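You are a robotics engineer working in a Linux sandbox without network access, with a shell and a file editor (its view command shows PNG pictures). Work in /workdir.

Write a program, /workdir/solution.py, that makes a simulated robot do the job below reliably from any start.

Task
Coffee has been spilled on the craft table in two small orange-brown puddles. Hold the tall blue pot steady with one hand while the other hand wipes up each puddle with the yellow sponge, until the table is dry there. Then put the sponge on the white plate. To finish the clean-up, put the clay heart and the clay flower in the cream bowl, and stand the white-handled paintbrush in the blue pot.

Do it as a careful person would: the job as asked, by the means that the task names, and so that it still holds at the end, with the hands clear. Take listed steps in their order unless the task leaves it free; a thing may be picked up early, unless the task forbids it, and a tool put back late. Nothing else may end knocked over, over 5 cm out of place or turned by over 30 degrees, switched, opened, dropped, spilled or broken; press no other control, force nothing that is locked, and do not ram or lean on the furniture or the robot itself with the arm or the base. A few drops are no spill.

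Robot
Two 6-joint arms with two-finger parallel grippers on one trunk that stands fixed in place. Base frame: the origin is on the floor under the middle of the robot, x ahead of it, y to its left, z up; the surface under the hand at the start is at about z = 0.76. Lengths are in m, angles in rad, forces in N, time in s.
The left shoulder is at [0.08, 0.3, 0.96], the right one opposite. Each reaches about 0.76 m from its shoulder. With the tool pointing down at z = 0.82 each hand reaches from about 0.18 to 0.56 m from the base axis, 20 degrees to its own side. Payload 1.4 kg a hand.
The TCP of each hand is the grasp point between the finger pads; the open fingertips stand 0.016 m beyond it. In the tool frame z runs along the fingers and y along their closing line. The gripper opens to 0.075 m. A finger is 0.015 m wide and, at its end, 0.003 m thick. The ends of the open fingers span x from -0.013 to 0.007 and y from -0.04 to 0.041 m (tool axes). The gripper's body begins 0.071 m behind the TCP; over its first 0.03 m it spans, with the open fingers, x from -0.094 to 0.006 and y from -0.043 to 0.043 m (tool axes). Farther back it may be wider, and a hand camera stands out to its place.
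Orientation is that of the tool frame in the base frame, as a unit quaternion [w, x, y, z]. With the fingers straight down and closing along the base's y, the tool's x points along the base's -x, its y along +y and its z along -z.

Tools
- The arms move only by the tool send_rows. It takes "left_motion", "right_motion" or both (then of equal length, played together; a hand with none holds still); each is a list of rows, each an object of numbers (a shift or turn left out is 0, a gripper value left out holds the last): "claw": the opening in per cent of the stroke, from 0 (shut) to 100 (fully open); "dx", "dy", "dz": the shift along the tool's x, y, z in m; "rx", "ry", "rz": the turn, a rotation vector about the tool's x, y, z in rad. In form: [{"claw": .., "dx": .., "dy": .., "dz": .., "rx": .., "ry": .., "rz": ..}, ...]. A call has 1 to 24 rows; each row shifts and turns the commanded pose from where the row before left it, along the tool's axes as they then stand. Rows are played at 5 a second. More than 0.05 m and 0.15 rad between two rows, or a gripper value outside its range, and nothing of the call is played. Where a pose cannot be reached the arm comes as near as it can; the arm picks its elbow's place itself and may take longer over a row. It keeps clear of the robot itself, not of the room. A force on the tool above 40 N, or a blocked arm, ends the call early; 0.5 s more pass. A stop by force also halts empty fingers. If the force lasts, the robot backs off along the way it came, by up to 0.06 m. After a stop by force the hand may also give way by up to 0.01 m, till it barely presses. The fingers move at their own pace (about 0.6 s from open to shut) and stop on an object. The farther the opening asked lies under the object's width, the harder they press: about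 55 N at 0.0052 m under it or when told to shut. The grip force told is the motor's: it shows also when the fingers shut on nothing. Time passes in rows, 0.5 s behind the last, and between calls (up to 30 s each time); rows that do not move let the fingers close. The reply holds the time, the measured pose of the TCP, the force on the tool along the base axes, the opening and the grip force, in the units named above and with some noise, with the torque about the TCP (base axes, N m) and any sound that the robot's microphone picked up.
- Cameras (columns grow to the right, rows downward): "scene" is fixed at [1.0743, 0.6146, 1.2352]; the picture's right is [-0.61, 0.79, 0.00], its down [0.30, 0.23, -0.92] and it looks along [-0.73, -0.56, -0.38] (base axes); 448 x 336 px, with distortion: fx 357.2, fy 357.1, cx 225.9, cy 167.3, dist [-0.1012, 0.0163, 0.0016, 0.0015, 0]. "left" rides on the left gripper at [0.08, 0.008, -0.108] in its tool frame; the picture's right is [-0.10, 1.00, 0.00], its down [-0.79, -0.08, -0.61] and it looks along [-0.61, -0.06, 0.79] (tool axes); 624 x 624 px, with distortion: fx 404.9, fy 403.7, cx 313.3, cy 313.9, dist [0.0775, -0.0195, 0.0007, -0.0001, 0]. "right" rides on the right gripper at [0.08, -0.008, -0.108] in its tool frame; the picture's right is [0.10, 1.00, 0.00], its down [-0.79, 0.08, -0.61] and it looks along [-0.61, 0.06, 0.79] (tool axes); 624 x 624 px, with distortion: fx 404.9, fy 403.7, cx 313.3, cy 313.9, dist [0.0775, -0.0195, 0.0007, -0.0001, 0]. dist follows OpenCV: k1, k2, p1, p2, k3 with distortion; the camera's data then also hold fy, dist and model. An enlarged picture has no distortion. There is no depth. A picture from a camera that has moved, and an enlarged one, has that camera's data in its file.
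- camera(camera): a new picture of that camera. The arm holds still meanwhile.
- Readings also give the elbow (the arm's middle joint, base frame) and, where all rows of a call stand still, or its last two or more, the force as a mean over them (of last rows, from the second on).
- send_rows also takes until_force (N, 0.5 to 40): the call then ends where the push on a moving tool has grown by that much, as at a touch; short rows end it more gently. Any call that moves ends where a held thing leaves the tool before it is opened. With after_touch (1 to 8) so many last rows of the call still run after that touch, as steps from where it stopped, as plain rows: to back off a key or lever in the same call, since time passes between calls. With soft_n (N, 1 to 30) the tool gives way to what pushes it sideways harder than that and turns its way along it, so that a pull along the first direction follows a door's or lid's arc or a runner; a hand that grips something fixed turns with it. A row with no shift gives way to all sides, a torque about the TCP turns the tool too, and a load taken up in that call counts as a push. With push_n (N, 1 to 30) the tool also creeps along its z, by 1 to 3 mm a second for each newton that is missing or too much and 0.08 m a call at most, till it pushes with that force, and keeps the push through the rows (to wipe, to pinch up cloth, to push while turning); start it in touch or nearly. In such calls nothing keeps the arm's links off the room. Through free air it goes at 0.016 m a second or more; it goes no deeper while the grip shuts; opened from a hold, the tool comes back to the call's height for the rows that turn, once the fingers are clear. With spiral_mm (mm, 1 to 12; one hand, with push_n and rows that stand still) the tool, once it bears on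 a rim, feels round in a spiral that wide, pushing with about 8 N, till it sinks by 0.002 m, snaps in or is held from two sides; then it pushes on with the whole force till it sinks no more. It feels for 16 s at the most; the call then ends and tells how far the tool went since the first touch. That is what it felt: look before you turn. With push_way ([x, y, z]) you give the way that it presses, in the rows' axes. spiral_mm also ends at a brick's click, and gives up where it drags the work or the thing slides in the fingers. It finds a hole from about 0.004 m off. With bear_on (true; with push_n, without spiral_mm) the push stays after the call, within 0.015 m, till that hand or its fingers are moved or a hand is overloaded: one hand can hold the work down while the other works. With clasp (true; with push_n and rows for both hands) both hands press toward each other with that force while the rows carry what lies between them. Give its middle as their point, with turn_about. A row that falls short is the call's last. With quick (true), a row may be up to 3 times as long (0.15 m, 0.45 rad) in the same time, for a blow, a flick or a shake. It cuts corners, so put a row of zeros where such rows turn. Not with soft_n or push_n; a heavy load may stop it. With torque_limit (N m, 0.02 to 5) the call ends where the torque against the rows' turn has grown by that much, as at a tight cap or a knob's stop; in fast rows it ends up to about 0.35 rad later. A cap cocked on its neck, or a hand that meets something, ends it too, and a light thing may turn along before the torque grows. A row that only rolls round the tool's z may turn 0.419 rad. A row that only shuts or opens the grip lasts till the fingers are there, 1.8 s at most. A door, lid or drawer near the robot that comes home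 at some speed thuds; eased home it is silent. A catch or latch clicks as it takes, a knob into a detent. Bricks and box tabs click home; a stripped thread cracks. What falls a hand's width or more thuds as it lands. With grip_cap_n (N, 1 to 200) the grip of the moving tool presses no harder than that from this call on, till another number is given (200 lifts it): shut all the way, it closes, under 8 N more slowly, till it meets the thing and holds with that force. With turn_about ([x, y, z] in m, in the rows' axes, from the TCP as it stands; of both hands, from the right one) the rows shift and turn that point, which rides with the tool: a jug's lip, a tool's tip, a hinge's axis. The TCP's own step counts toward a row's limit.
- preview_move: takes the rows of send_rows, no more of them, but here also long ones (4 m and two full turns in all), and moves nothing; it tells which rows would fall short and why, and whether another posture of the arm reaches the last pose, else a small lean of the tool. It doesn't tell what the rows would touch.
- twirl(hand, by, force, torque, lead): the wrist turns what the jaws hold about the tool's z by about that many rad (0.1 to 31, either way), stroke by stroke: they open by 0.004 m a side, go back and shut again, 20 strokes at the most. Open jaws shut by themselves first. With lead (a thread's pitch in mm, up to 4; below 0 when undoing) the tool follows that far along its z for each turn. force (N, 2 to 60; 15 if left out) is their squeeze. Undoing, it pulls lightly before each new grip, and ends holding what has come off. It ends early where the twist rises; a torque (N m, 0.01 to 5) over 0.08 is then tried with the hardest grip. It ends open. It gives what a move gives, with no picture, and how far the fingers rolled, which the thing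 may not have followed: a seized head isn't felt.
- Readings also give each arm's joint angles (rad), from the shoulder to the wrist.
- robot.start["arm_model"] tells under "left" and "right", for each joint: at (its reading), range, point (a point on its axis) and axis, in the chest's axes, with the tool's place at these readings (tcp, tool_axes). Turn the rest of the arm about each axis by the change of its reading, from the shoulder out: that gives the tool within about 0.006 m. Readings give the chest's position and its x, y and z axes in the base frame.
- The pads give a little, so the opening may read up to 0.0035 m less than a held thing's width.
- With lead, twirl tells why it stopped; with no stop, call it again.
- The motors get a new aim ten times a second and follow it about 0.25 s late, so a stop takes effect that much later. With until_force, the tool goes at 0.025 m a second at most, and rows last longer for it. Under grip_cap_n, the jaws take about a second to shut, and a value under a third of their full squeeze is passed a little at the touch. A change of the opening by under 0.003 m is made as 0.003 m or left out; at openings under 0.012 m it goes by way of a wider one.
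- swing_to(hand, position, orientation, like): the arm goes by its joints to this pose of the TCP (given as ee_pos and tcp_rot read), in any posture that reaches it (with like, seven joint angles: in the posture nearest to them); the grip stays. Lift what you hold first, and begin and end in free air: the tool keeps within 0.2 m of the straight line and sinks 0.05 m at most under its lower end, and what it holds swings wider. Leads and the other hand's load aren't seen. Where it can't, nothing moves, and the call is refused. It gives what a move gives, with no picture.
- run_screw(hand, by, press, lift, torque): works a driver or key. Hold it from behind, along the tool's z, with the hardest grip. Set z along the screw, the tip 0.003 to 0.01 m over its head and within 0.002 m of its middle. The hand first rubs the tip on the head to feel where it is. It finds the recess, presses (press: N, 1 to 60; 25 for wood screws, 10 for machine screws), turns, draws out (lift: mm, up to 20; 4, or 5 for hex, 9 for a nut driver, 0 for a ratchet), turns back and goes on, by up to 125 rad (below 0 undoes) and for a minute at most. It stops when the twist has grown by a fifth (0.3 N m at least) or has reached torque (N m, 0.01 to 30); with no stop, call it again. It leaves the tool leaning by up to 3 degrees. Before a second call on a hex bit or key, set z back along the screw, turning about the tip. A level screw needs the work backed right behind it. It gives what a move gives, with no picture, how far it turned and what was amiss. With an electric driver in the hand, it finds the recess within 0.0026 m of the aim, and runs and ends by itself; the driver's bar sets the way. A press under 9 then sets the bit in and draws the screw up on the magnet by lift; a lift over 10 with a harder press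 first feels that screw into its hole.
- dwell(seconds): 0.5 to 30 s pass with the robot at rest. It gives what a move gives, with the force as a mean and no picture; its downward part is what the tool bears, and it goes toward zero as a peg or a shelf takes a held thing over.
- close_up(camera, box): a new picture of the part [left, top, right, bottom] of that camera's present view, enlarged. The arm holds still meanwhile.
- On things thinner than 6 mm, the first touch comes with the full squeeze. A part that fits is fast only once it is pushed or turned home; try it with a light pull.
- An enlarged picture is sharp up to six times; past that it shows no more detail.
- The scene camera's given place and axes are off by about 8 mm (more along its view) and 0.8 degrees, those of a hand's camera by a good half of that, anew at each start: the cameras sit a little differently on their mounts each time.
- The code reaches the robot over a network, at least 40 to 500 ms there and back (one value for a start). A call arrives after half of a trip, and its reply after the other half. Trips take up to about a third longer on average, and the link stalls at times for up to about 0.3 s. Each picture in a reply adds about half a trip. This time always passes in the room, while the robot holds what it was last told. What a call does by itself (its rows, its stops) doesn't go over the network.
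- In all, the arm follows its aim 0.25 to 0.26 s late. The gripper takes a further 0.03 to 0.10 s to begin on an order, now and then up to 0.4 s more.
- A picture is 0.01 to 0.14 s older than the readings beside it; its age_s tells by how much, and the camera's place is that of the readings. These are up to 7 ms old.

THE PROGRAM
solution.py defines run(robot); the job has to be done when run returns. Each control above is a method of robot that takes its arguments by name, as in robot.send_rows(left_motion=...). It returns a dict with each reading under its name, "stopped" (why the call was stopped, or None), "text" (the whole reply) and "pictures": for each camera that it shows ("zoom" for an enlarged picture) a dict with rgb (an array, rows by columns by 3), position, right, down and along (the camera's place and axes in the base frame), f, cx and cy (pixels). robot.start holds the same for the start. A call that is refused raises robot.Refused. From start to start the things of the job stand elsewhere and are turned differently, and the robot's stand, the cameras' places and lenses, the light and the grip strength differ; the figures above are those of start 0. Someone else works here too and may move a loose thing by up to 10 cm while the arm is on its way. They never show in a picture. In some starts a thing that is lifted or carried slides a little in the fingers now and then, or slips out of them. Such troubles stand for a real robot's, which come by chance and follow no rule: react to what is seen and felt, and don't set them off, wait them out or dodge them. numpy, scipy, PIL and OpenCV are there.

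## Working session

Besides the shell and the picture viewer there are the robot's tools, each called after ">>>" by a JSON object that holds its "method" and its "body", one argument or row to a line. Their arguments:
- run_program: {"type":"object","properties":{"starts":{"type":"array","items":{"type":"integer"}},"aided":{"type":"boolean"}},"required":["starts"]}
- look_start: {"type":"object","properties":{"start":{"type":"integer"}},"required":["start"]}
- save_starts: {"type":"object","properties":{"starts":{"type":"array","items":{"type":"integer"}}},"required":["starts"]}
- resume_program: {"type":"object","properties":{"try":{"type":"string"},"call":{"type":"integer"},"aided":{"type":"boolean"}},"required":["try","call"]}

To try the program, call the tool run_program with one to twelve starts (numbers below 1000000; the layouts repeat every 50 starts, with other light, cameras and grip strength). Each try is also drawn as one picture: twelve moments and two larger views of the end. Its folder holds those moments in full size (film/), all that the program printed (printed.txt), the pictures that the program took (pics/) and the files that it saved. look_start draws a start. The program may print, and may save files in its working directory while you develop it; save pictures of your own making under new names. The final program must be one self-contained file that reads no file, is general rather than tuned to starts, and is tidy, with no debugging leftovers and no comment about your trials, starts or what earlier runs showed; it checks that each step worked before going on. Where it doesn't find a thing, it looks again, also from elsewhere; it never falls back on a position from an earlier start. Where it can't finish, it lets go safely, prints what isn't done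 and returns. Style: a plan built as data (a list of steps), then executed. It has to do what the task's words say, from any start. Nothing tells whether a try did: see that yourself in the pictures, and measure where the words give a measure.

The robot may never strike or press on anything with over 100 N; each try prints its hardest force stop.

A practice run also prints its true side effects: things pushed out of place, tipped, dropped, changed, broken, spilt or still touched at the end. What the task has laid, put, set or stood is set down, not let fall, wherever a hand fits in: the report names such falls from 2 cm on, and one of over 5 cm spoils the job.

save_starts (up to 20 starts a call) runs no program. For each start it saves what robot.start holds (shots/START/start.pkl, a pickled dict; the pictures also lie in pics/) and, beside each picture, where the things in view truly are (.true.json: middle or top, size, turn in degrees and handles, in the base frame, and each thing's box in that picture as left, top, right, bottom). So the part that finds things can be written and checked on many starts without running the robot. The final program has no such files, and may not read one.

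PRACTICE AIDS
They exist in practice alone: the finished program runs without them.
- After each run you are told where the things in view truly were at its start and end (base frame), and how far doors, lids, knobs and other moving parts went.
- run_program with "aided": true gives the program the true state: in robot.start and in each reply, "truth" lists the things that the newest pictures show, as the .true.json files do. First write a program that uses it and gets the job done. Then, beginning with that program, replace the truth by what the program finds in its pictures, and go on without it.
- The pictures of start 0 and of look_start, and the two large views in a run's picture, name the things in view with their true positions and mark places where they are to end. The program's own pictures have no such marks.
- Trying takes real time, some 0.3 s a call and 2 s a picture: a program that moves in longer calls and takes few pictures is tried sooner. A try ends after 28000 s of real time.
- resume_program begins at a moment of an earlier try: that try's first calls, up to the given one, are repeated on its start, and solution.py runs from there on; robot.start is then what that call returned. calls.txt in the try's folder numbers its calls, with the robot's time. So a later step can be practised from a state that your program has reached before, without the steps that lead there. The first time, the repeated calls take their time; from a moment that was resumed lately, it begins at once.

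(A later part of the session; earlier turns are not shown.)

```bash
cd /workdir && cat parts/p8_steps.py; cat dev/trace.py; cat dev/build.sh
```

```text
# ------------------------------------------------------------------------ handling

DESTINATION = {"sponge": "plate", "heart": "bowl", "flower": "bowl", "brush": "pot"}


def filling(job, dish):
    return sum(SHAPES[name].level for name in job.put_away if DESTINATION[name] == dish.name)


def destination(job, name):
    place = locate(job, DESTINATION[name])
    place.contents = ()
    return standing_in(place) if name == "brush" else lying_in(name, place, filling(job, place))


def holds(arm):
    """Whether the fingers still feel what they have taken."""
    return bool(arm.grasp) and arm.squeeze > 2 and arm.opening > 0.0025


def close_on(job, arm, grasp):
    """Hover over a thing, look at it once more, come down round it and shut the fingers on it."""
    handling = HANDLING[grasp.name]
    arm.open_to(min(arm.opening, grasp.opening))
    job.move(arm, approach(job.things[grasp.name].pose @ grasp.hold)[0])
    arm.open_to(grasp.opening)
    hover, above, pose = approach(confirm(job, grasp.name, look(job, arm)).pose @ grasp.hold)
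    arm.way_out = [above, hover]
    arm.follow(above)
    arm.settle(above, 0.003)
    confirm(job, grasp.name, look(job, arm))
    arm.slide(pose)
    if arm.pose[2, 3] - pose[2, 3] < 0.012:
        arm.settle(pose, 0.002)
    if arm.pose[2, 3] - pose[2, 3] < 0.005:
        arm.grip(0.0, handling.force)
        arm.grasp = grasp
    if not (holds(arm) and -0.008 - handling.give < arm.opening - grasp.width < 0.008):
        arm.grasp = None
        job.distrust(grasp.name)
        arm.open_to(grasp.opening)
        raise Trouble(f"the fingers did not get round the {grasp.name}")


def pick_up(job, arm, grasp):
    close_on(job, arm, grasp)
    del job.things[grasp.name]
    arm.withdraw()
    if not holds(arm):
        raise Trouble(f"the {grasp.name} did not come up")


def way_to(job, arm, target):
    cost, way = job.best_way(arm, arm.grasp, target)
    if not np.isfinite(cost):
        name = arm.grasp.name
        let_go(job)
        raise Trouble(f"the {name} cannot be brought there in this grasp")
    return way


def set_down(job, arm, way, check=lambda: None):
    """Lower what the hand holds until it rests, let go and come away; check is called on the way."""
    grasp = arm.grasp
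    arm.way_out = [way[0]]
    for leg in (way[:2], way[2:-1]):
        arm.follow(*leg)
        check()
    for depth in np.arange(0, 0.026, 0.005):
        goal = shift(z=-depth) @ way[-1]
        arm.slide(goal)
        if depth and arm.pose[2, 3] - goal[2, 3] > 0.003:
            break
    eased = shift(z=0.003) @ arm.pose
    arm.follow(eased)
    arm.settle(eased, 0.002)
    if not holds(arm):
        raise Trouble(f"the {grasp.name} slipped")
    job.lose(arm.held)
    arm.grasp = None
    arm.grip(grasp.release)
    if arm.opening < grasp.release - 0.001:                     # the fingers bear on the dish's wall
        arm.grip(arm.opening - 0.003)
    if (arm.pose @ np.linalg.inv(grasp.hold))[2, 0] > 0.7:      # a standing thing is left sideways
        arm.open_to(0.04)
        arm.way_out = [shift(z=0.015) @ eased, shift(z=0.025) @ eased @ shift(z=-0.06)]
    arm.withdraw()


def park(job, arm, target):
    cost, way = job.best_way(arm, arm.grasp, target)
    if not np.isfinite(cost):
        raise Stuck(f"there is no room to put the {arm.grasp.name} down")
    job.move(arm, way[0])
    set_down(job, arm, way)


def unhand(arm):
    opening, arm.grasp = arm.grasp.opening, None
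    arm.grip(opening)
    arm.withdraw()


def release_pot(job):
    if job.holder("pot"):
        unhand(job.holder("pot"))


def rest(job, arm):
    if joint_distance(arm.model.joints(rest_pose(arm.hand)) - arm.aim) > 0.05:
        job.move(arm, rest_pose(arm.hand))


def push(job, arm, thing, way):
    arm.open_to(0.0)
    job.move(arm, way[0])
    confirm(job, thing.name, look(job, arm))
    arm.way_out = [way[-2], way[-2] @ np.linalg.inv(way[2]) @ way[0]]
    job.lose(replace(thing, xy=thing.xy + (way[-1] - way[2])[:2, 3]))
    arm.follow(way[1])
    arm.settle(way[2], 0.002)
    arm.slide(way[-1], 0.005)
    arm.slide(way[-1])
    arm.withdraw()


def slide_dish(job, arm, grasp, target):
    end = job.best_way(arm, grasp, target)[1][-1]
    close_on(job, arm, grasp)
    try:
        arm.slide(shift(z=0.003) @ arm.pose)
        arm.slide(shift(z=0.003) @ end, 0.004)
        arm.settle(shift(z=0.002) @ end, 0.003)
        arm.slide(shift(z=-0.002) @ end)
    finally:
        job.lose(arm.held)
        arm.way_out = list(approach(arm.pose)[1::-1])
        unhand(arm)


def rearrange(job, thing, arms, targets):
    """Make a thing graspable: lay it elsewhere, or push it clear, or else ease a dish away from it."""
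    parking = job.parking(thing.name, arms, targets())
    _, arm, grasp = job.best_grasp(thing, job.free_arms(), [parking])
    if arm:
        pick_up(job, arm, grasp)
        return park(job, arm, parking)
    _, arm, way = job.best_push(thing, arms, targets())
    if arm:
        return push(job, arm, thing, way)
    for dish in (locate(job, "pot"), locate(job, "bowl")):
        aside = job.aside(dish, thing, arms, targets)
        _, arm, grasp = job.best_grasp(dish, job.free_arms(), [aside])
        if arm:
            return slide_dish(job, arm, grasp, aside)
    raise Stuck(f"there is no way to grasp the {thing.name}")


def take(job, name, arms, targets):
    """Pick a thing up so that it can be brought to what targets() lists; returns the arm that holds it."""
    for _ in range(6):
        if job.holder(name):
            return job.holder(name)
        thing, places = locate(job, name), targets()
        clear_hands(job)
        _, arm, grasp = job.best_grasp(thing, arms, places)
        if arm:
            pick_up(job, arm, grasp)
        elif job.holder("pot"):
            release_pot(job)
        else:
            rearrange(job, thing, arms, targets)
    raise Stuck(f"the {name} is too hard to get at")


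def lies_in_place(job, name):
    """Whether a thing that has been put away is seen there."""
    place = job.things[DESTINATION[name]]
    base = HOLLOWS[place.name][0][1] + filling(job, place)
    reach = SHAPES[place.name].size + SHAPES[name].size
    for _ in range(4):
        if name == "brush":
            view = look_at(job, disc(place.xy, 0.07, TABLE + 0.16), job.free_arms(), "pot")
            if brush_scores(view, leaning_in(place)).max() > 0.55:
                return True
        else:
            view = look_at(job, disc(place.xy, 0.05, TABLE + base + 0.02), job.free_arms())
            thing = find(name, [view], [], (place.xy - reach, place.xy + reach), base)
            least_fit = 0.7 if thing.lies_like(job.things[name]) else 0.87
            if thing.is_sure(0.7, least_fit) and norm(thing.xy - place.xy) < 0.55 * SHAPES[place.name].size:
                return True
    return False


# --------------------------------------------------------------------------- steps

def survey(job):
    job.views = views = calibrate(job)
    job.things, job.lost = {}, set()
    for name in SHAPES:
        job.things[name] = find(name, views, job.besides(*job.lost))
        if not job.things[name].is_sure():
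            job.lost.add(name)
    bare = find_bare_table(views, job.besides(*job.lost))
    if bare is None:
        raise Trouble("the table's edges are not seen")
    job.bare = bare
    locate_all(job)
    job.homes = {name: thing.xy for name, thing in job.things.items()}


def seek_puddles(job):
    puddles = find_puddles(job.views, job.besides(), job.bare)
    if len(puddles) < 2:
        job.views += [look_at(job, disc((np.mean(job.bare), y), 0.13, TABLE), job.free_arms())
                      for y in (-0.36, -0.12, 0.12, 0.36)]
        raise Trouble("the two puddles are not seen")
    job.puddles = puddles[:2]


def take_sponge(job):
    def targets():
        return [*(wiping(puddle, job.besides("sponge")) for puddle in job.puddles), destination(job, "sponge")]

    hand = "left" if job.puddles[0][:, 1].mean() > locate(job, "pot").xy[1] else "right"
    return take(job, "sponge", [job.arms[hand]], targets)


def hold_pot(job):
    wiper = take_sponge(job)
    if job.holder("pot"):
        return
    ways = [way_to(job, wiper, wiping(puddle, job.besides())) for puddle in job.puddles]
    with job.reserving(wiper, ways):
        _, arm, grasp = job.best_grasp(job.things["pot"], [job.other(wiper)], [])
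    if not arm:
        raise Stuck("there is no way to hold the pot")
    close_on(job, arm, grasp)


def wipe_puddles(job):
    while job.puddles:
        wet = job.puddles[0]
        for faintest in (0.05, 0.08, 0.12, 0.12):
            recover(job)
            hold_pot(job)
            arm = job.holder("sponge")
            hover, *corners = way_to(job, arm, wiping(wet, job.besides()))
            a, b, c, d = shift(z=-0.012) @ corners
            job.move(arm, hover)
            arm.way_out = [hover]
            arm.follow(a, b, c, d, a, c, b, d, c, b, a, d, a, step=0.008)
            arm.withdraw()
            wet = wet_points(job, job.puddles[0], faintest)
            if not len(wet):
                break
        else:
            raise Trouble("a puddle is still wet")
        job.puddles.pop(0)


def put_away(job, name):
    place = DESTINATION[name]
    arm = watcher = take(job, name, job.free_arms(), lambda: [destination(job, name)])
    rest(job, job.other(arm))
    way, planned_at = way_to(job, arm, destination(job, name)), job.things[place].xy
    job.move(arm, way[0])
    if name == "brush":
        watcher = job.other(arm)
        with job.reserving(arm, way):
            view = look_at(job, np.vstack([job.things[place].rim, apply(arm.pose, arm.grasp.load[::4])]),
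                           [watcher], place)
    else:
        view = look(job, watcher)
    way = shift(*confirm(job, place, view).xy - planned_at) @ way
    set_down(job, arm, way, lambda: confirm(job, place, look(job, watcher)))
    if name == "brush":
        job.things[place].contents = (STANDING_BRUSH,)
    if not lies_in_place(job, name):
        job.lost.add(place)
        raise Trouble(f"the {name} is not seen in its place")
    del job.things[name]
    job.lost.remove(name)
    job.put_away.append(name)


def clear_hands(job):
    for arm in job.free_arms():
        rest(job, arm)


def let_go(job):
    release_pot(job)
    for arm in job.arms.values():
        if arm.grasp:
            rest(job, job.other(arm))
            park(job, arm, job.parking(arm.grasp.name, [arm], []))


def recover(job):
    """Note what has left the fingers, and come away from the table."""
    for arm in job.arms.values():
        if arm.grasp:
            arm.read(job.robot.dwell(seconds=0.5))
            if not holds(arm):
                job.lose(arm.held)
                arm.grasp = None
    for arm in job.free_arms():
        arm.withdraw()




# ---- dev tracing
import pickle as _pickle, time as _time
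_N=dict(pot='brush pot',bowl='cereal bowl',plate='side plate',sponge='sponge',flower='clay flower',heart='clay heart',brush='flat paintbrush')
_G={'views':[],'job':None,'r':None}
def _p(*a): print(f"[{_G['r'].n}]",*a)
def _th(t): return f'{t.name}({t.xy[0]:.3f},{t.xy[1]:.3f},{wrap(t.yaw)/DEG:.0f}) s{t.score/max(t.in_view,.01):.2f} v{t.in_view:.2f}'
class _Rec:
    def __init__(s, r):
        s._r=r; s.start=r.start; s.Refused=r.Refused; s.log=[]; s.truth={}; s.n=0; _G['r']=s; s._t(r.start)
    def _t(s, rep):
        job=_G['job']
        for t in rep.get('truth') or []:
            if not(isinstance(t,dict) and 'centre' in t): continue
            n=next((k for k,v in _N.items() if v==t['name']),None)
            if not n: continue
            c=np.array(t['centre']); old=s.truth.get(n); s.truth[n]=c; arm=job and job.holder(n)
            if arm and n!='pot':
                if arm.hand+'_ee_pos' not in rep: continue
                import copy; arm=copy.copy(arm); arm.read(rep)
                e=apply(np.linalg.inv(arm.pose),c[None])[0]-apply(np.linalg.inv(arm.grasp.hold),np.array([[0,0,SHAPES[n].solids[-1][3]/2]]))[0]
                if norm(e-_G.get(('e',n),1))>.004:
                    _G['e',n]=e; _p('   inhand',n,(e*1e3).round(),'tilt',t.get('tilt'),round(np.degrees(np.arccos((arm.pose@np.linalg.inv(arm.grasp.hold))[2,2]))),'w',arm.opening,'at',c)
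            elif old is not None and norm(c-old)>.006: _p('   TRUTH moved',n,old,c,t.get('yaw'),t.get('tilt'))
    def __getattr__(s, name):
        def call(**kw):
            assert s.n<380,'too long'
            rep=getattr(s._r,name)(**kw); s.n+=1; s.log.append((name,kw,{k:v for k,v in rep.items() if k!='pictures'})); s._t(rep)
            return rep
        return call
def _wrap(name,post):
    f=globals()[name]
    def g(*a,**k):
        r=f(*a,**k); post(r,*a,**k); return r
    globals()[name]=g
def _see(r,*a,**k):
    o=_G.get('see')
    if not(o and o[0]==_G['r'].n and o[1].name==r.name and norm(o[1].xy-r.xy)<.003): _p('   see',_th(r))
    _G['see']=(_G['r'].n,r)
_wrap('refine',_see)
_wrap('fit_arms',lambda r,v,m,t:_p('cal miss',round(r[1]*1e3,2),'views',len({*m[0],*m[1]}),len(v),list(t)))
_wrap('calibrate',lambda r,*a:_G['views'].extend((0,v) for v in r))
_wrap('wet_points',lambda r,*a:_p('   wet',len(r)))
_wrap('find_puddles',lambda r,v,t,b:_p('puddles',[(len(p),p.mean(0).round(3).tolist()) for p in r],b) or _G.update(puddles=list(r)))
_ji=Job.__init__
def _j(s,r): _ji(s,r); _G['job']=s
Job.__init__=_j
_wrap('look',lambda v,*a:_G['views'].append((_G['r'].n,v)))
_wrap('brush_scores',lambda r,*a:_p('   brush score',r.max().round(2)))
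_co=close_on
def close_on(job,arm,g,*a):
    _p('grasp',g.name,arm.hand,f'w{g.width*1e3:.0f} tilt{np.degrees(np.arcsin(-g.hold[2,0])):.0f} c{g.cost:.1f}',g.hold[:2,3]); _co(job,arm,g,*a); _p(f'   held w{arm.opening*1e3:.1f} F{arm.squeeze}')
_cs=carry_out
def carry_out(job,step): _p('STEP',step.text); return _cs(job,step)
_run=run
def run(robot):
    import sys,io
    np.set_printoptions(precision=3,suppress=True,linewidth=190)
    r=_Rec(robot); real=sys.stdout; sys.stdout=buf=io.StringIO()
    try: _run(r)
    finally:
        sys.stdout=real; open('trace.txt','w').write(buf.getvalue())
        print('\n'.join(l for l in buf.getvalue().split('\n') if l and l[0]!='['))
        _pickle.dump(dict(log=r.log,views=[(n,{k:(cv2.imencode('.png',x)[1] if k in('rgb','free') else x) for k,x in v.__dict__.items()}) for n,v in _G['views']],puddles=_G.get('puddles'),cal={h:a.model.values for h,a in _G['job'].arms.items()}),open('log.pkl','wb')); import resource; print('cpu',round(_time.process_time()),'MB',resource.getrusage(0).ru_maxrss//1000)
_ra=rearrange
def rearrange(job,t,*a): _p('REARRANGE',t.name); _ra(job,t,*a)
_sl=Arm.slide
def _s(s,pose,*a,**k):
    _sl(s,pose,*a,**k)
    if s.grasp: _p('     slide miss',((s.pose-pose)[:3,3]*1e3).round(1))
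Arm.slide=_s
# usage: build.sh [final]   (default: with tracing)
cd /workdir; cat parts/p*.py > solution.py; [ "$1" = final ] || cat dev/trace.py >> solution.py; python3 -c "import solution"
```

>>> {"method": "run_program", "body": {
  "starts": [17,19,20,21,23,25,27,29,33,37,39,57],
  "aided": true
}}

```text
start 17: the program ran to its end; ended at 417 s after 188 calls; force stops 0; side effects: none; picture: runs/019_start17/film.png
truly, at the start (base frame, m): brush pot middle [0.434, -0.096, 0.808], turned -58.0 degrees; sponge middle [0.484, 0.128, 0.776]; side plate middle [0.465, 0.332, 0.77], turned -50.0 degrees; clay heart middle [0.64, -0.225, 0.766], turned 180.0 degrees; cereal bowl middle [0.556, -0.462, 0.794], turned -55.0 degrees; clay flower middle [0.599, -0.124, 0.777], turned 168.0 degrees; flat paintbrush middle [0.463, -0.295, 0.764], turned 16.0 degrees; brush pot top [0.434, -0.096, 0.764], turned -58.0 degrees
truly, at the end (base frame, m): brush pot middle [0.441, -0.093, 0.808], turned -69.0 degrees; sponge middle [0.466, 0.332, 0.782]; side plate middle [0.465, 0.332, 0.77], turned -50.0 degrees; cereal bowl middle [0.556, -0.462, 0.794], turned -55.0 degrees; clay flower middle [0.557, -0.463, 0.798], turned 134.0 degrees; flat paintbrush middle [0.434, -0.073, 0.845], turned 98.0 degrees; brush pot top [0.441, -0.093, 0.764], turned -69.0 degrees; right table drawer middle [0.579, -0.34, 0.653], slid to 0.0 (shut 0.0, open 0.33)
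truly, parts that move: left table drawer slides from 0 (shut) to 330 (open) mm: 0 at the start, 0 to 0 on the way, 0 at the end; right table drawer slides from 0 (shut) to 330 (open) mm: 0 at the start, 0 to 0 on the way, 0 at the end; silver bottle flip lid turns from 0 (shut) to 150 (open) degrees: -0 at the start, -0 to -0 on the way, -0 at the end; raw sienna bottle flip lid turns from 0 (shut) to 150 (open) degrees: 0 at the start, 0 to 0 on the way, 0 at the end
All done.
cpu 48 MB 375

start 19: the program ran to its end; ended at 377 s after 187 calls; force stops 0; side effects: none; picture: runs/019_start19/film.png
truly, at the start (base frame, m): brush pot middle [0.464, -0.201, 0.808], turned -26.0 degrees; sponge middle [0.498, 0.09, 0.776]; side plate middle [0.452, 0.35, 0.77], turned 44.0 degrees; clay heart middle [0.64, -0.275, 0.766], turned 180.0 degrees; cereal bowl middle [0.527, -0.446, 0.794], turned 94.0 degrees; clay flower middle [0.608, -0.166, 0.777], turned -86.0 degrees; flat paintbrush middle [0.487, -0.268, 0.764], turned 180.0 degrees; brush pot top [0.464, -0.201, 0.764], turned -26.0 degrees
truly, at the end (base frame, m): brush pot middle [0.466, -0.196, 0.808], turned -29.0 degrees; sponge middle [0.449, 0.35, 0.782]; side plate middle [0.452, 0.35, 0.77], turned 44.0 degrees; clay heart middle [0.528, -0.445, 0.774], turned -105.0 degrees; cereal bowl middle [0.528, -0.446, 0.794], turned 95.0 degrees; clay flower middle [0.534, -0.446, 0.798], turned 175.0 degrees; flat paintbrush middle [0.461, -0.217, 0.845], turned -98.0 degrees; brush pot top [0.466, -0.196, 0.764], turned -29.0 degrees; right table drawer middle [0.579, -0.39, 0.653], slid to 0.0 (shut 0.0, open 0.33)
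truly, parts that move: left table drawer slides from 0 (shut) to 330 (open) mm: 0 at the start, 0 to 0 on the way, 0 at the end; right table drawer slides from 0 (shut) to 330 (open) mm: 0 at the start, 0 to 0 on the way, 0 at the end; silver bottle flip lid turns from 0 (shut) to 150 (open) degrees: -0 at the start, -0 to -0 on the way, -0 at the end; raw sienna bottle flip lid turns from 0 (shut) to 150 (open) degrees: 0 at the start, 0 to 0 on the way, 0 at the end
All done.
cpu 48 MB 390

start 20: the program ran to its end; ended at 440 s after 217 calls; force stops 0; side effects: none; picture: runs/019_start20/film.png
truly, at the start (base frame, m): brush pot middle [0.438, -0.105, 0.808], turned 19.0 degrees; sponge middle [0.439, 0.131, 0.776]; side plate middle [0.388, 0.333, 0.77], turned -107.0 degrees; clay heart middle [0.59, -0.225, 0.766], turned 180.0 degrees; cereal bowl middle [0.457, -0.396, 0.794], turned 133.0 degrees; clay flower middle [0.471, -0.221, 0.777], turned -127.0 degrees; flat paintbrush middle [0.352, -0.145, 0.764], turned 76.0 degrees; brush pot top [0.438, -0.105, 0.764], turned 19.0 degrees
truly, at the end (base frame, m): brush pot middle [0.497, -0.048, 0.808], turned 17.0 degrees; sponge middle [0.39, 0.339, 0.782]; side plate middle [0.388, 0.333, 0.77], turned -107.0 degrees; clay heart middle [0.457, -0.397, 0.774], turned -176.0 degrees; cereal bowl middle [0.456, -0.398, 0.794], turned 133.0 degrees; clay flower middle [0.455, -0.398, 0.798], turned -121.0 degrees; flat paintbrush middle [0.517, -0.042, 0.845], turned 14.0 degrees; brush pot top [0.497, -0.048, 0.764], turned 17.0 degrees; right table drawer middle [0.529, -0.34, 0.653], slid to 0.0 (shut 0.0, open 0.33); red paint dish middle [0.55, -0.63, 0.773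], turned 180.0 degrees; fine paintbrush middle [0.43, -0.733, 0.764], turned -89.0 degrees
truly, parts that move: right table drawer slides from 0 (shut) to 330 (open) mm: 0 at the start, 0 to 0 on the way, 0 at the end; silver bottle flip lid turns from 0 (shut) to 150 (open) degrees: -0 at the start, -0 to -0 on the way, -0 at the end; raw sienna bottle flip lid turns from 0 (shut) to 150 (open) degrees: 0 at the start, 0 to 0 on the way, 0 at the end
stand the paintbrush in the pot: the pot is not seen where it was
All done.
cpu 54 MB 393

start 21: the program ran to its end; ended at 452 s after 207 calls; force stops 0; side effects: none; picture: runs/019_start21/film.png
truly, at the start (base frame, m): brush pot middle [0.511, -0.091, 0.808], turned -43.0 degrees; sponge middle [0.487, 0.193, 0.776]; side plate middle [0.583, 0.467, 0.77], turned 14.0 degrees; clay heart middle [0.64, -0.175, 0.766], turned 180.0 degrees; cereal bowl middle [0.551, -0.403, 0.794], turned -7.0 degrees; clay flower middle [0.618, -0.034, 0.777], turned -88.0 degrees; flat paintbrush middle [0.43, -0.175, 0.764], turned 94.0 degrees; brush pot top [0.511, -0.091, 0.764], turned -43.0 degrees; fine paintbrush middle [0.48, -0.683, 0.764], turned -89.0 degrees; wide paintbrush middle [0.52, -0.683, 0.764], turned -89.0 degrees; red paint dish middle [0.6, -0.58, 0.773], turned 180.0 degrees
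truly, at the end (base frame, m): brush pot middle [0.515, -0.091, 0.808], turned -47.0 degrees; sponge middle [0.582, 0.467, 0.782]; side plate middle [0.583, 0.467, 0.77], turned 14.0 degrees; cereal bowl middle [0.553, -0.401, 0.794], turned -6.0 degrees; clay flower middle [0.556, -0.402, 0.798], turned -117.0 degrees; flat paintbrush middle [0.534, -0.1, 0.845], turned -18.0 degrees; brush pot top [0.515, -0.091, 0.764], turned -47.0 degrees; red paint dish middle [0.6, -0.58, 0.773], turned 180.0 degrees; fine paintbrush middle [0.48, -0.683, 0.764], turned -89.0 degrees; right table drawer middle [0.579, -0.29, 0.653], slid to 0.0 (shut 0.0, open 0.33)
truly, parts that move: left table drawer slides from 0 (shut) to 330 (open) mm: 0 at the start, 0 to 0 on the way, 0 at the end; right table drawer slides from 0 (shut) to 330 (open) mm: 0 at the start, 0 to 0 on the way, 0 at the end; silver bottle flip lid turns from 0 (shut) to 150 (open) degrees: -0 at the start, -0 to -0 on the way, -0 at the end; raw sienna bottle flip lid turns from 0 (shut) to 150 (open) degrees: 0 at the start, 0 to 0 on the way, 0 at the end; stone taupe bottle flip lid turns from 0 (shut) to 150 (open) degrees: -0 at the start, -0 to -0 on the way, -0 at the end; snow white bottle flip lid turns from 0 (shut) to 150 (open) degrees: -0 at the start, -0 to -0 on the way, -0 at the end
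stand the paintbrush in the pot: the brush is not seen where it was
All done.
cpu 61 MB 373

start 23: the program ran to its end; ended at 387 s after 189 calls; force stops 0; side effects: none; picture: runs/019_start23/film.png
truly, at the start (base frame, m): brush pot middle [0.39, -0.065, 0.808], turned 100.0 degrees; sponge middle [0.499, 0.13, 0.776]; side plate middle [0.457, 0.394, 0.77], turned 85.0 degrees; clay heart middle [0.64, -0.225, 0.766], turned 180.0 degrees; cereal bowl middle [0.53, -0.367, 0.794], turned -91.0 degrees; clay flower middle [0.619, -0.053, 0.777], turned 125.0 degrees; flat paintbrush middle [0.378, -0.245, 0.764], turned -113.0 degrees; brush pot top [0.39, -0.065, 0.764], turned 100.0 degrees
truly, at the end (base frame, m): brush pot middle [0.393, -0.065, 0.808], turned 96.0 degrees; sponge middle [0.457, 0.395, 0.782]; side plate middle [0.457, 0.394, 0.77], turned 85.0 degrees; cereal bowl middle [0.53, -0.367, 0.794], turned -91.0 degrees; clay flower middle [0.532, -0.37, 0.798], turned 60.0 degrees; flat paintbrush middle [0.407, -0.08, 0.845], turned -43.0 degrees; brush pot top [0.393, -0.065, 0.764], turned 96.0 degrees; right table drawer middle [0.579, -0.34, 0.653], slid to 0.0 (shut 0.0, open 0.33)
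truly, parts that move: left table drawer slides from 0 (shut) to 330 (open) mm: 0 at the start, 0 to 0 on the way, 0 at the end; right table drawer slides from 0 (shut) to 330 (open) mm: 0 at the start, 0 to 0 on the way, 0 at the end; silver bottle flip lid turns from 0 (shut) to 150 (open) degrees: -0 at the start, -0 to -0 on the way, -0 at the end; raw sienna bottle flip lid turns from 0 (shut) to 150 (open) degrees: 0 at the start, 0 to 0 on the way, 0 at the end; golden yellow bottle flip lid turns from 0 (shut) to 150 (open) degrees: 0 at the start, 0 to 0 on the way, 0 at the end
All done.
cpu 49 MB 395

start 25: the program ran to its end; ended at 377 s after 190 calls; force stops 0; side effects: none; picture: runs/019_start25/film.png
truly, at the start (base frame, m): brush pot middle [0.455, -0.055, 0.808], turned 101.0 degrees; sponge middle [0.501, 0.195, 0.776]; side plate middle [0.465, 0.426, 0.77], turned -39.0 degrees; clay heart middle [0.64, -0.175, 0.766], turned 180.0 degrees; cereal bowl middle [0.48, -0.301, 0.794], turned -6.0 degrees; clay flower middle [0.605, -0.04, 0.777], turned -140.0 degrees; flat paintbrush middle [0.422, -0.172, 0.764], turned 180.0 degrees; brush pot top [0.455, -0.055, 0.764], turned 101.0 degrees; fine paintbrush middle [0.48, -0.683, 0.764], turned -89.0 degrees; wide paintbrush middle [0.52, -0.683, 0.764], turned -89.0 degrees; red paint dish middle [0.6, -0.58, 0.773], turned 180.0 degrees
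truly, at the end (base frame, m): brush pot middle [0.456, -0.052, 0.808], turned 95.0 degrees; sponge middle [0.465, 0.428, 0.782]; side plate middle [0.465, 0.426, 0.77], turned -39.0 degrees; clay heart middle [0.48, -0.303, 0.774], turned -117.0 degrees; cereal bowl middle [0.481, -0.303, 0.794], turned -5.0 degrees; clay flower middle [0.487, -0.302, 0.798], turned 176.0 degrees; flat paintbrush middle [0.445, -0.077, 0.853], turned -113.0 degrees; brush pot top [0.456, -0.052, 0.764], turned 95.0 degrees; right table drawer middle [0.579, -0.29, 0.653], slid to 0.0 (shut 0.0, open 0.33); red paint dish middle [0.6, -0.58, 0.773], turned 180.0 degrees; fine paintbrush middle [0.48, -0.683, 0.764], turned -89.0 degrees
truly, parts that move: left table drawer slides from 0 (shut) to 330 (open) mm: 0 at the start, 0 to 0 on the way, 0 at the end; right table drawer slides from 0 (shut) to 330 (open) mm: 0 at the start, 0 to 0 on the way, 0 at the end; silver bottle flip lid turns from 0 (shut) to 150 (open) degrees: -0 at the start, -0 to -0 on the way, -0 at the end; raw sienna bottle flip lid turns from 0 (shut) to 150 (open) degrees: 0 at the start, 0 to 0 on the way, 0 at the end; snow white bottle flip lid turns from 0 (shut) to 150 (open) degrees: -0 at the start, -0 to -0 on the way, -0 at the end
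All done.
cpu 49 MB 395

start 27: the program ran to its end; ended at 455 s after 188 calls; force stops 0; side effects: none; picture: runs/019_start27/film.png
truly, at the start (base frame, m): brush pot middle [0.472, -0.178, 0.808], turned -155.0 degrees; sponge middle [0.498, 0.09, 0.776]; side plate middle [0.534, 0.326, 0.77], turned -92.0 degrees; clay heart middle [0.64, -0.275, 0.766], turned 180.0 degrees; cereal bowl middle [0.498, -0.508, 0.794], turned -30.0 degrees; clay flower middle [0.609, -0.148, 0.777], turned 56.0 degrees; flat paintbrush middle [0.487, -0.268, 0.764], turned 180.0 degrees; brush pot top [0.472, -0.178, 0.764], turned -155.0 degrees
truly, at the end (base frame, m): brush pot middle [0.474, -0.178, 0.808], turned -157.0 degrees; sponge middle [0.528, 0.326, 0.782]; side plate middle [0.534, 0.326, 0.77], turned -92.0 degrees; cereal bowl middle [0.497, -0.51, 0.794], turned -29.0 degrees; clay flower middle [0.5, -0.51, 0.798], turned 59.0 degrees; flat paintbrush middle [0.489, -0.192, 0.845], turned -45.0 degrees; brush pot top [0.474, -0.178, 0.764], turned -157.0 degrees; right table drawer middle [0.579, -0.39, 0.653], slid to 0.0 (shut 0.0, open 0.33)
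truly, parts that move: left table drawer slides from 0 (shut) to 330 (open) mm: 0 at the start, 0 to 0 on the way, 0 at the end; right table drawer slides from 0 (shut) to 330 (open) mm: 0 at the start, 0 to 0 on the way, 0 at the end; silver bottle flip lid turns from 0 (shut) to 150 (open) degrees: -0 at the start, -0 to -0 on the way, -0 at the end; raw sienna bottle flip lid turns from 0 (shut) to 150 (open) degrees: 0 at the start, 0 to 0 on the way, 0 at the end; snow white bottle flip lid turns from 0 (shut) to 150 (open) degrees: -0 at the start, -0 to -0 on the way, -0 at the end
stand the paintbrush in the pot: the brush is not seen where it was
All done.
cpu 51 MB 387

start 29: the program ran to its end; ended at 381 s after 166 calls; force stops 0; side effects: none; picture: runs/019_start29/film.png
truly, at the start (base frame, m): brush pot middle [0.446, -0.121, 0.808], turned 97.0 degrees; sponge middle [0.548, 0.14, 0.776]; side plate middle [0.615, 0.417, 0.77], turned 65.0 degrees; clay heart middle [0.69, -0.225, 0.766], turned 180.0 degrees; cereal bowl middle [0.518, -0.381, 0.794], turned -162.0 degrees; clay flower middle [0.634, -0.131, 0.777], turned 56.0 degrees; flat paintbrush middle [0.542, -0.141, 0.764], turned 81.0 degrees; brush pot top [0.446, -0.121, 0.764], turned 97.0 degrees
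truly, at the end (base frame, m): brush pot middle [0.446, -0.121, 0.808], turned 97.0 degrees; sponge middle [0.613, 0.416, 0.782]; side plate middle [0.615, 0.417, 0.77], turned 65.0 degrees; cereal bowl middle [0.518, -0.381, 0.794], turned -162.0 degrees; clay flower middle [0.516, -0.38, 0.798], turned 46.0 degrees; flat paintbrush middle [0.458, -0.138, 0.845], turned -48.0 degrees; brush pot top [0.446, -0.121, 0.764], turned 97.0 degrees
truly, parts that move: left table drawer slides from 0 (shut) to 330 (open) mm: 0 at the start, 0 to 0 on the way, 0 at the end; right table drawer slides from 0 (shut) to 330 (open) mm: 0 at the start, 0 to 0 on the way, 0 at the end; silver bottle flip lid turns from 0 (shut) to 150 (open) degrees: -0 at the start, -0 to -0 on the way, -0 at the end; stone taupe bottle flip lid turns from 0 (shut) to 150 (open) degrees: -0 at the start, -0 to -0 on the way, -0 at the end; raw sienna bottle flip lid turns from 0 (shut) to 150 (open) degrees: 0 at the start, 0 to 0 on the way, 0 at the end
hold the pot steady: there is no way to hold the pot
Not done: hold the pot steady; wipe the puddles dry
cpu 47 MB 382

start 33: the program ran to its end; ended at 449 s after 198 calls; force stops 0; side effects: none; picture: runs/019_start33/film.png
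truly, at the start (base frame, m): brush pot middle [0.597, -0.154, 0.808], turned -84.0 degrees; sponge middle [0.548, 0.14, 0.776]; side plate middle [0.558, 0.334, 0.77], turned -33.0 degrees; clay heart middle [0.69, -0.251, 0.766], turned 125.0 degrees; cereal bowl middle [0.638, -0.4, 0.794], turned -114.0 degrees; clay flower middle [0.678, -0.026, 0.777], turned 170.0 degrees; flat paintbrush middle [0.454, -0.284, 0.764], turned 112.0 degrees; brush pot top [0.597, -0.154, 0.764], turned -84.0 degrees
truly, at the end (base frame, m): brush pot middle [0.598, -0.153, 0.808], turned -85.0 degrees; sponge middle [0.561, 0.334, 0.782]; side plate middle [0.558, 0.334, 0.77], turned -33.0 degrees; cereal bowl middle [0.638, -0.4, 0.794], turned -114.0 degrees; clay flower middle [0.643, -0.404, 0.798], turned 165.0 degrees; flat paintbrush middle [0.619, -0.156, 0.845], turned -5.0 degrees; brush pot top [0.598, -0.153, 0.764], turned -85.0 degrees
truly, parts that move: left table drawer slides from 0 (shut) to 330 (open) mm: 0 at the start, 0 to 0 on the way, 0 at the end; right table drawer slides from 0 (shut) to 330 (open) mm: 0 at the start, 0 to 0 on the way, 0 at the end; silver bottle flip lid turns from 0 (shut) to 150 (open) degrees: -0 at the start, -0 to -0 on the way, -0 at the end; raw sienna bottle flip lid turns from 0 (shut) to 150 (open) degrees: 0 at the start, 0 to 0 on the way, 0 at the end
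put the clay flower in the bowl: the flower is not seen where it was
All done.
cpu 49 MB 396

start 37: the program ran to its end; ended at 437 s after 184 calls; force stops 0; side effects: none; picture: runs/019_start37/film.png
truly, at the start (base frame, m): brush pot middle [0.508, -0.053, 0.808], turned -17.0 degrees; sponge middle [0.502, 0.195, 0.776]; side plate middle [0.553, 0.441, 0.77], turned -38.0 degrees; clay heart middle [0.64, -0.175, 0.766], turned 180.0 degrees; cereal bowl middle [0.553, -0.411, 0.794], turned -29.0 degrees; clay flower middle [0.616, -0.082, 0.777], turned -87.0 degrees; flat paintbrush middle [0.428, -0.171, 0.764], turned 78.0 degrees; brush pot top [0.508, -0.053, 0.764], turned -17.0 degrees
truly, at the end (base frame, m): brush pot middle [0.511, -0.052, 0.808], turned -21.0 degrees; sponge middle [0.556, 0.443, 0.782]; side plate middle [0.553, 0.441, 0.77], turned -38.0 degrees; cereal bowl middle [0.553, -0.411, 0.794], turned -29.0 degrees; clay flower middle [0.554, -0.413, 0.798], turned -121.0 degrees; flat paintbrush middle [0.532, -0.055, 0.845], turned -2.0 degrees; brush pot top [0.511, -0.052, 0.764], turned -21.0 degrees; red paint dish middle [0.6, -0.58, 0.773], turned 180.0 degrees; fine paintbrush middle [0.48, -0.683, 0.764], turned -89.0 degrees; right table drawer middle [0.579, -0.29, 0.653], slid to 0.0 (shut 0.0, open 0.33); left table drawer middle [0.579, 0.43, 0.653], slid to 0.0 (shut 0.0, open 0.33)
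truly, parts that move: left table drawer slides from 0 (shut) to 330 (open) mm: 0 at the start, 0 to 0 on the way, 0 at the end; right table drawer slides from 0 (shut) to 330 (open) mm: 0 at the start, 0 to 0 on the way, 0 at the end; silver bottle flip lid turns from 0 (shut) to 150 (open) degrees: -0 at the start, -0 to -0 on the way, -0 at the end; raw sienna bottle flip lid turns from 0 (shut) to 150 (open) degrees: 0 at the start, 0 to 0 on the way, 0 at the end; snow white bottle flip lid turns from 0 (shut) to 150 (open) degrees: -0 at the start, -0 to -0 on the way, -0 at the end
All done.
cpu 47 MB 372

start 39: the program ran to its end; ended at 517 s after 230 calls; force stops 0; side effects: none; picture: runs/019_start39/film.png
truly, at the start (base frame, m): brush pot middle [0.483, -0.15, 0.808], turned -151.0 degrees; sponge middle [0.505, 0.103, 0.776]; side plate middle [0.441, 0.381, 0.77], turned -160.0 degrees; clay heart middle [0.552, -0.293, 0.766], turned -24.0 degrees; cereal bowl middle [0.56, -0.463, 0.794], turned -124.0 degrees; clay flower middle [0.619, -0.193, 0.777], turned -1.0 degrees; flat paintbrush middle [0.384, -0.259, 0.764], turned 100.0 degrees; brush pot top [0.483, -0.15, 0.764], turned -151.0 degrees
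truly, at the end (base frame, m): brush pot middle [0.483, -0.147, 0.808], turned -153.0 degrees; sponge middle [0.438, 0.385, 0.782]; side plate middle [0.441, 0.381, 0.77], turned -160.0 degrees; cereal bowl middle [0.56, -0.463, 0.794], turned -124.0 degrees; clay flower middle [0.561, -0.466, 0.798], turned -58.0 degrees; flat paintbrush middle [0.514, -0.087, 0.828], turned -121.0 degrees; brush pot top [0.483, -0.147, 0.764], turned -153.0 degrees; left table drawer middle [0.58, 0.33, 0.653], slid to 0.0 (shut 0.0, open 0.33); right table drawer middle [0.579, -0.39, 0.653], slid to 0.0 (shut 0.0, open 0.33)
truly, parts that move: left table drawer slides from 0 (shut) to 330 (open) mm: 0 at the start, 0 to 0 on the way, 0 at the end; right table drawer slides from 0 (shut) to 330 (open) mm: 0 at the start, 0 to 0 on the way, 0 at the end; silver bottle flip lid turns from 0 (shut) to 150 (open) degrees: -0 at the start, -0 to -0 on the way, -0 at the end; raw sienna bottle flip lid turns from 0 (shut) to 150 (open) degrees: 0 at the start, 0 to 0 on the way, 0 at the end; snow white bottle flip lid turns from 0 (shut) to 150 (open) degrees: -0 at the start, -0 to -0 on the way, -0 at the end
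stand the paintbrush in the pot: the brush did not come up
stand the paintbrush in the pot: the brush is not seen in its place
stand the paintbrush in the pot: the brush is nowhere to be seen
Not done: stand the paintbrush in the pot
cpu 65 MB 397

start 57: the program ran to its end; ended at 422 s after 193 calls; force stops 0; side effects: none; picture: runs/019_start57/film.png
truly, at the start (base frame, m): brush pot middle [0.426, -0.12, 0.808], turned -148.0 degrees; sponge middle [0.498, 0.14, 0.776]; side plate middle [0.582, 0.338, 0.77], turned 84.0 degrees; clay heart middle [0.604, -0.283, 0.766], turned -175.0 degrees; cereal bowl middle [0.521, -0.453, 0.794], turned -16.0 degrees; clay flower middle [0.629, -0.037, 0.777], turned 52.0 degrees; flat paintbrush middle [0.532, -0.142, 0.764], turned 107.0 degrees; brush pot top [0.426, -0.12, 0.764], turned -148.0 degrees
truly, at the end (base frame, m): brush pot middle [0.429, -0.119, 0.808], turned -153.0 degrees; sponge middle [0.581, 0.339, 0.782]; side plate middle [0.582, 0.338, 0.77], turned 84.0 degrees; cereal bowl middle [0.521, -0.453, 0.794], turned -16.0 degrees; clay flower middle [0.516, -0.457, 0.798], turned 17.0 degrees; flat paintbrush middle [0.454, 0.061, 0.764], turned 90.0 degrees; brush pot top [0.429, -0.119, 0.764], turned -153.0 degrees; right table drawer middle [0.579, -0.34, 0.653], slid to 0.0 (shut 0.0, open 0.33)
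truly, parts that move: left table drawer slides from 0 (shut) to 330 (open) mm: 0 at the start, 0 to 0 on the way, 0 at the end; right table drawer slides from 0 (shut) to 330 (open) mm: 0 at the start, 0 to 0 on the way, 0 at the end; silver bottle flip lid turns from 0 (shut) to 150 (open) degrees: -0 at the start, -0 to -0 on the way, -0 at the end; raw sienna bottle flip lid turns from 0 (shut) to 150 (open) degrees: 0 at the start, 0 to 0 on the way, 0 at the end
stand the paintbrush in the pot: no hand can get a view
stand the paintbrush in the pot: no hand can get a view
stand the paintbrush in the pot: no hand can get a view
stand the paintbrush in the pot: no hand can get a view
stand the paintbrush in the pot: no hand can get a view
stand the paintbrush in the pot: no hand can get a view
stand the paintbrush in the pot: no hand can get a view
stand the paintbrush in the pot: no hand can get a view
Not done: stand the paintbrush in the pot
cpu 49 MB 391
```

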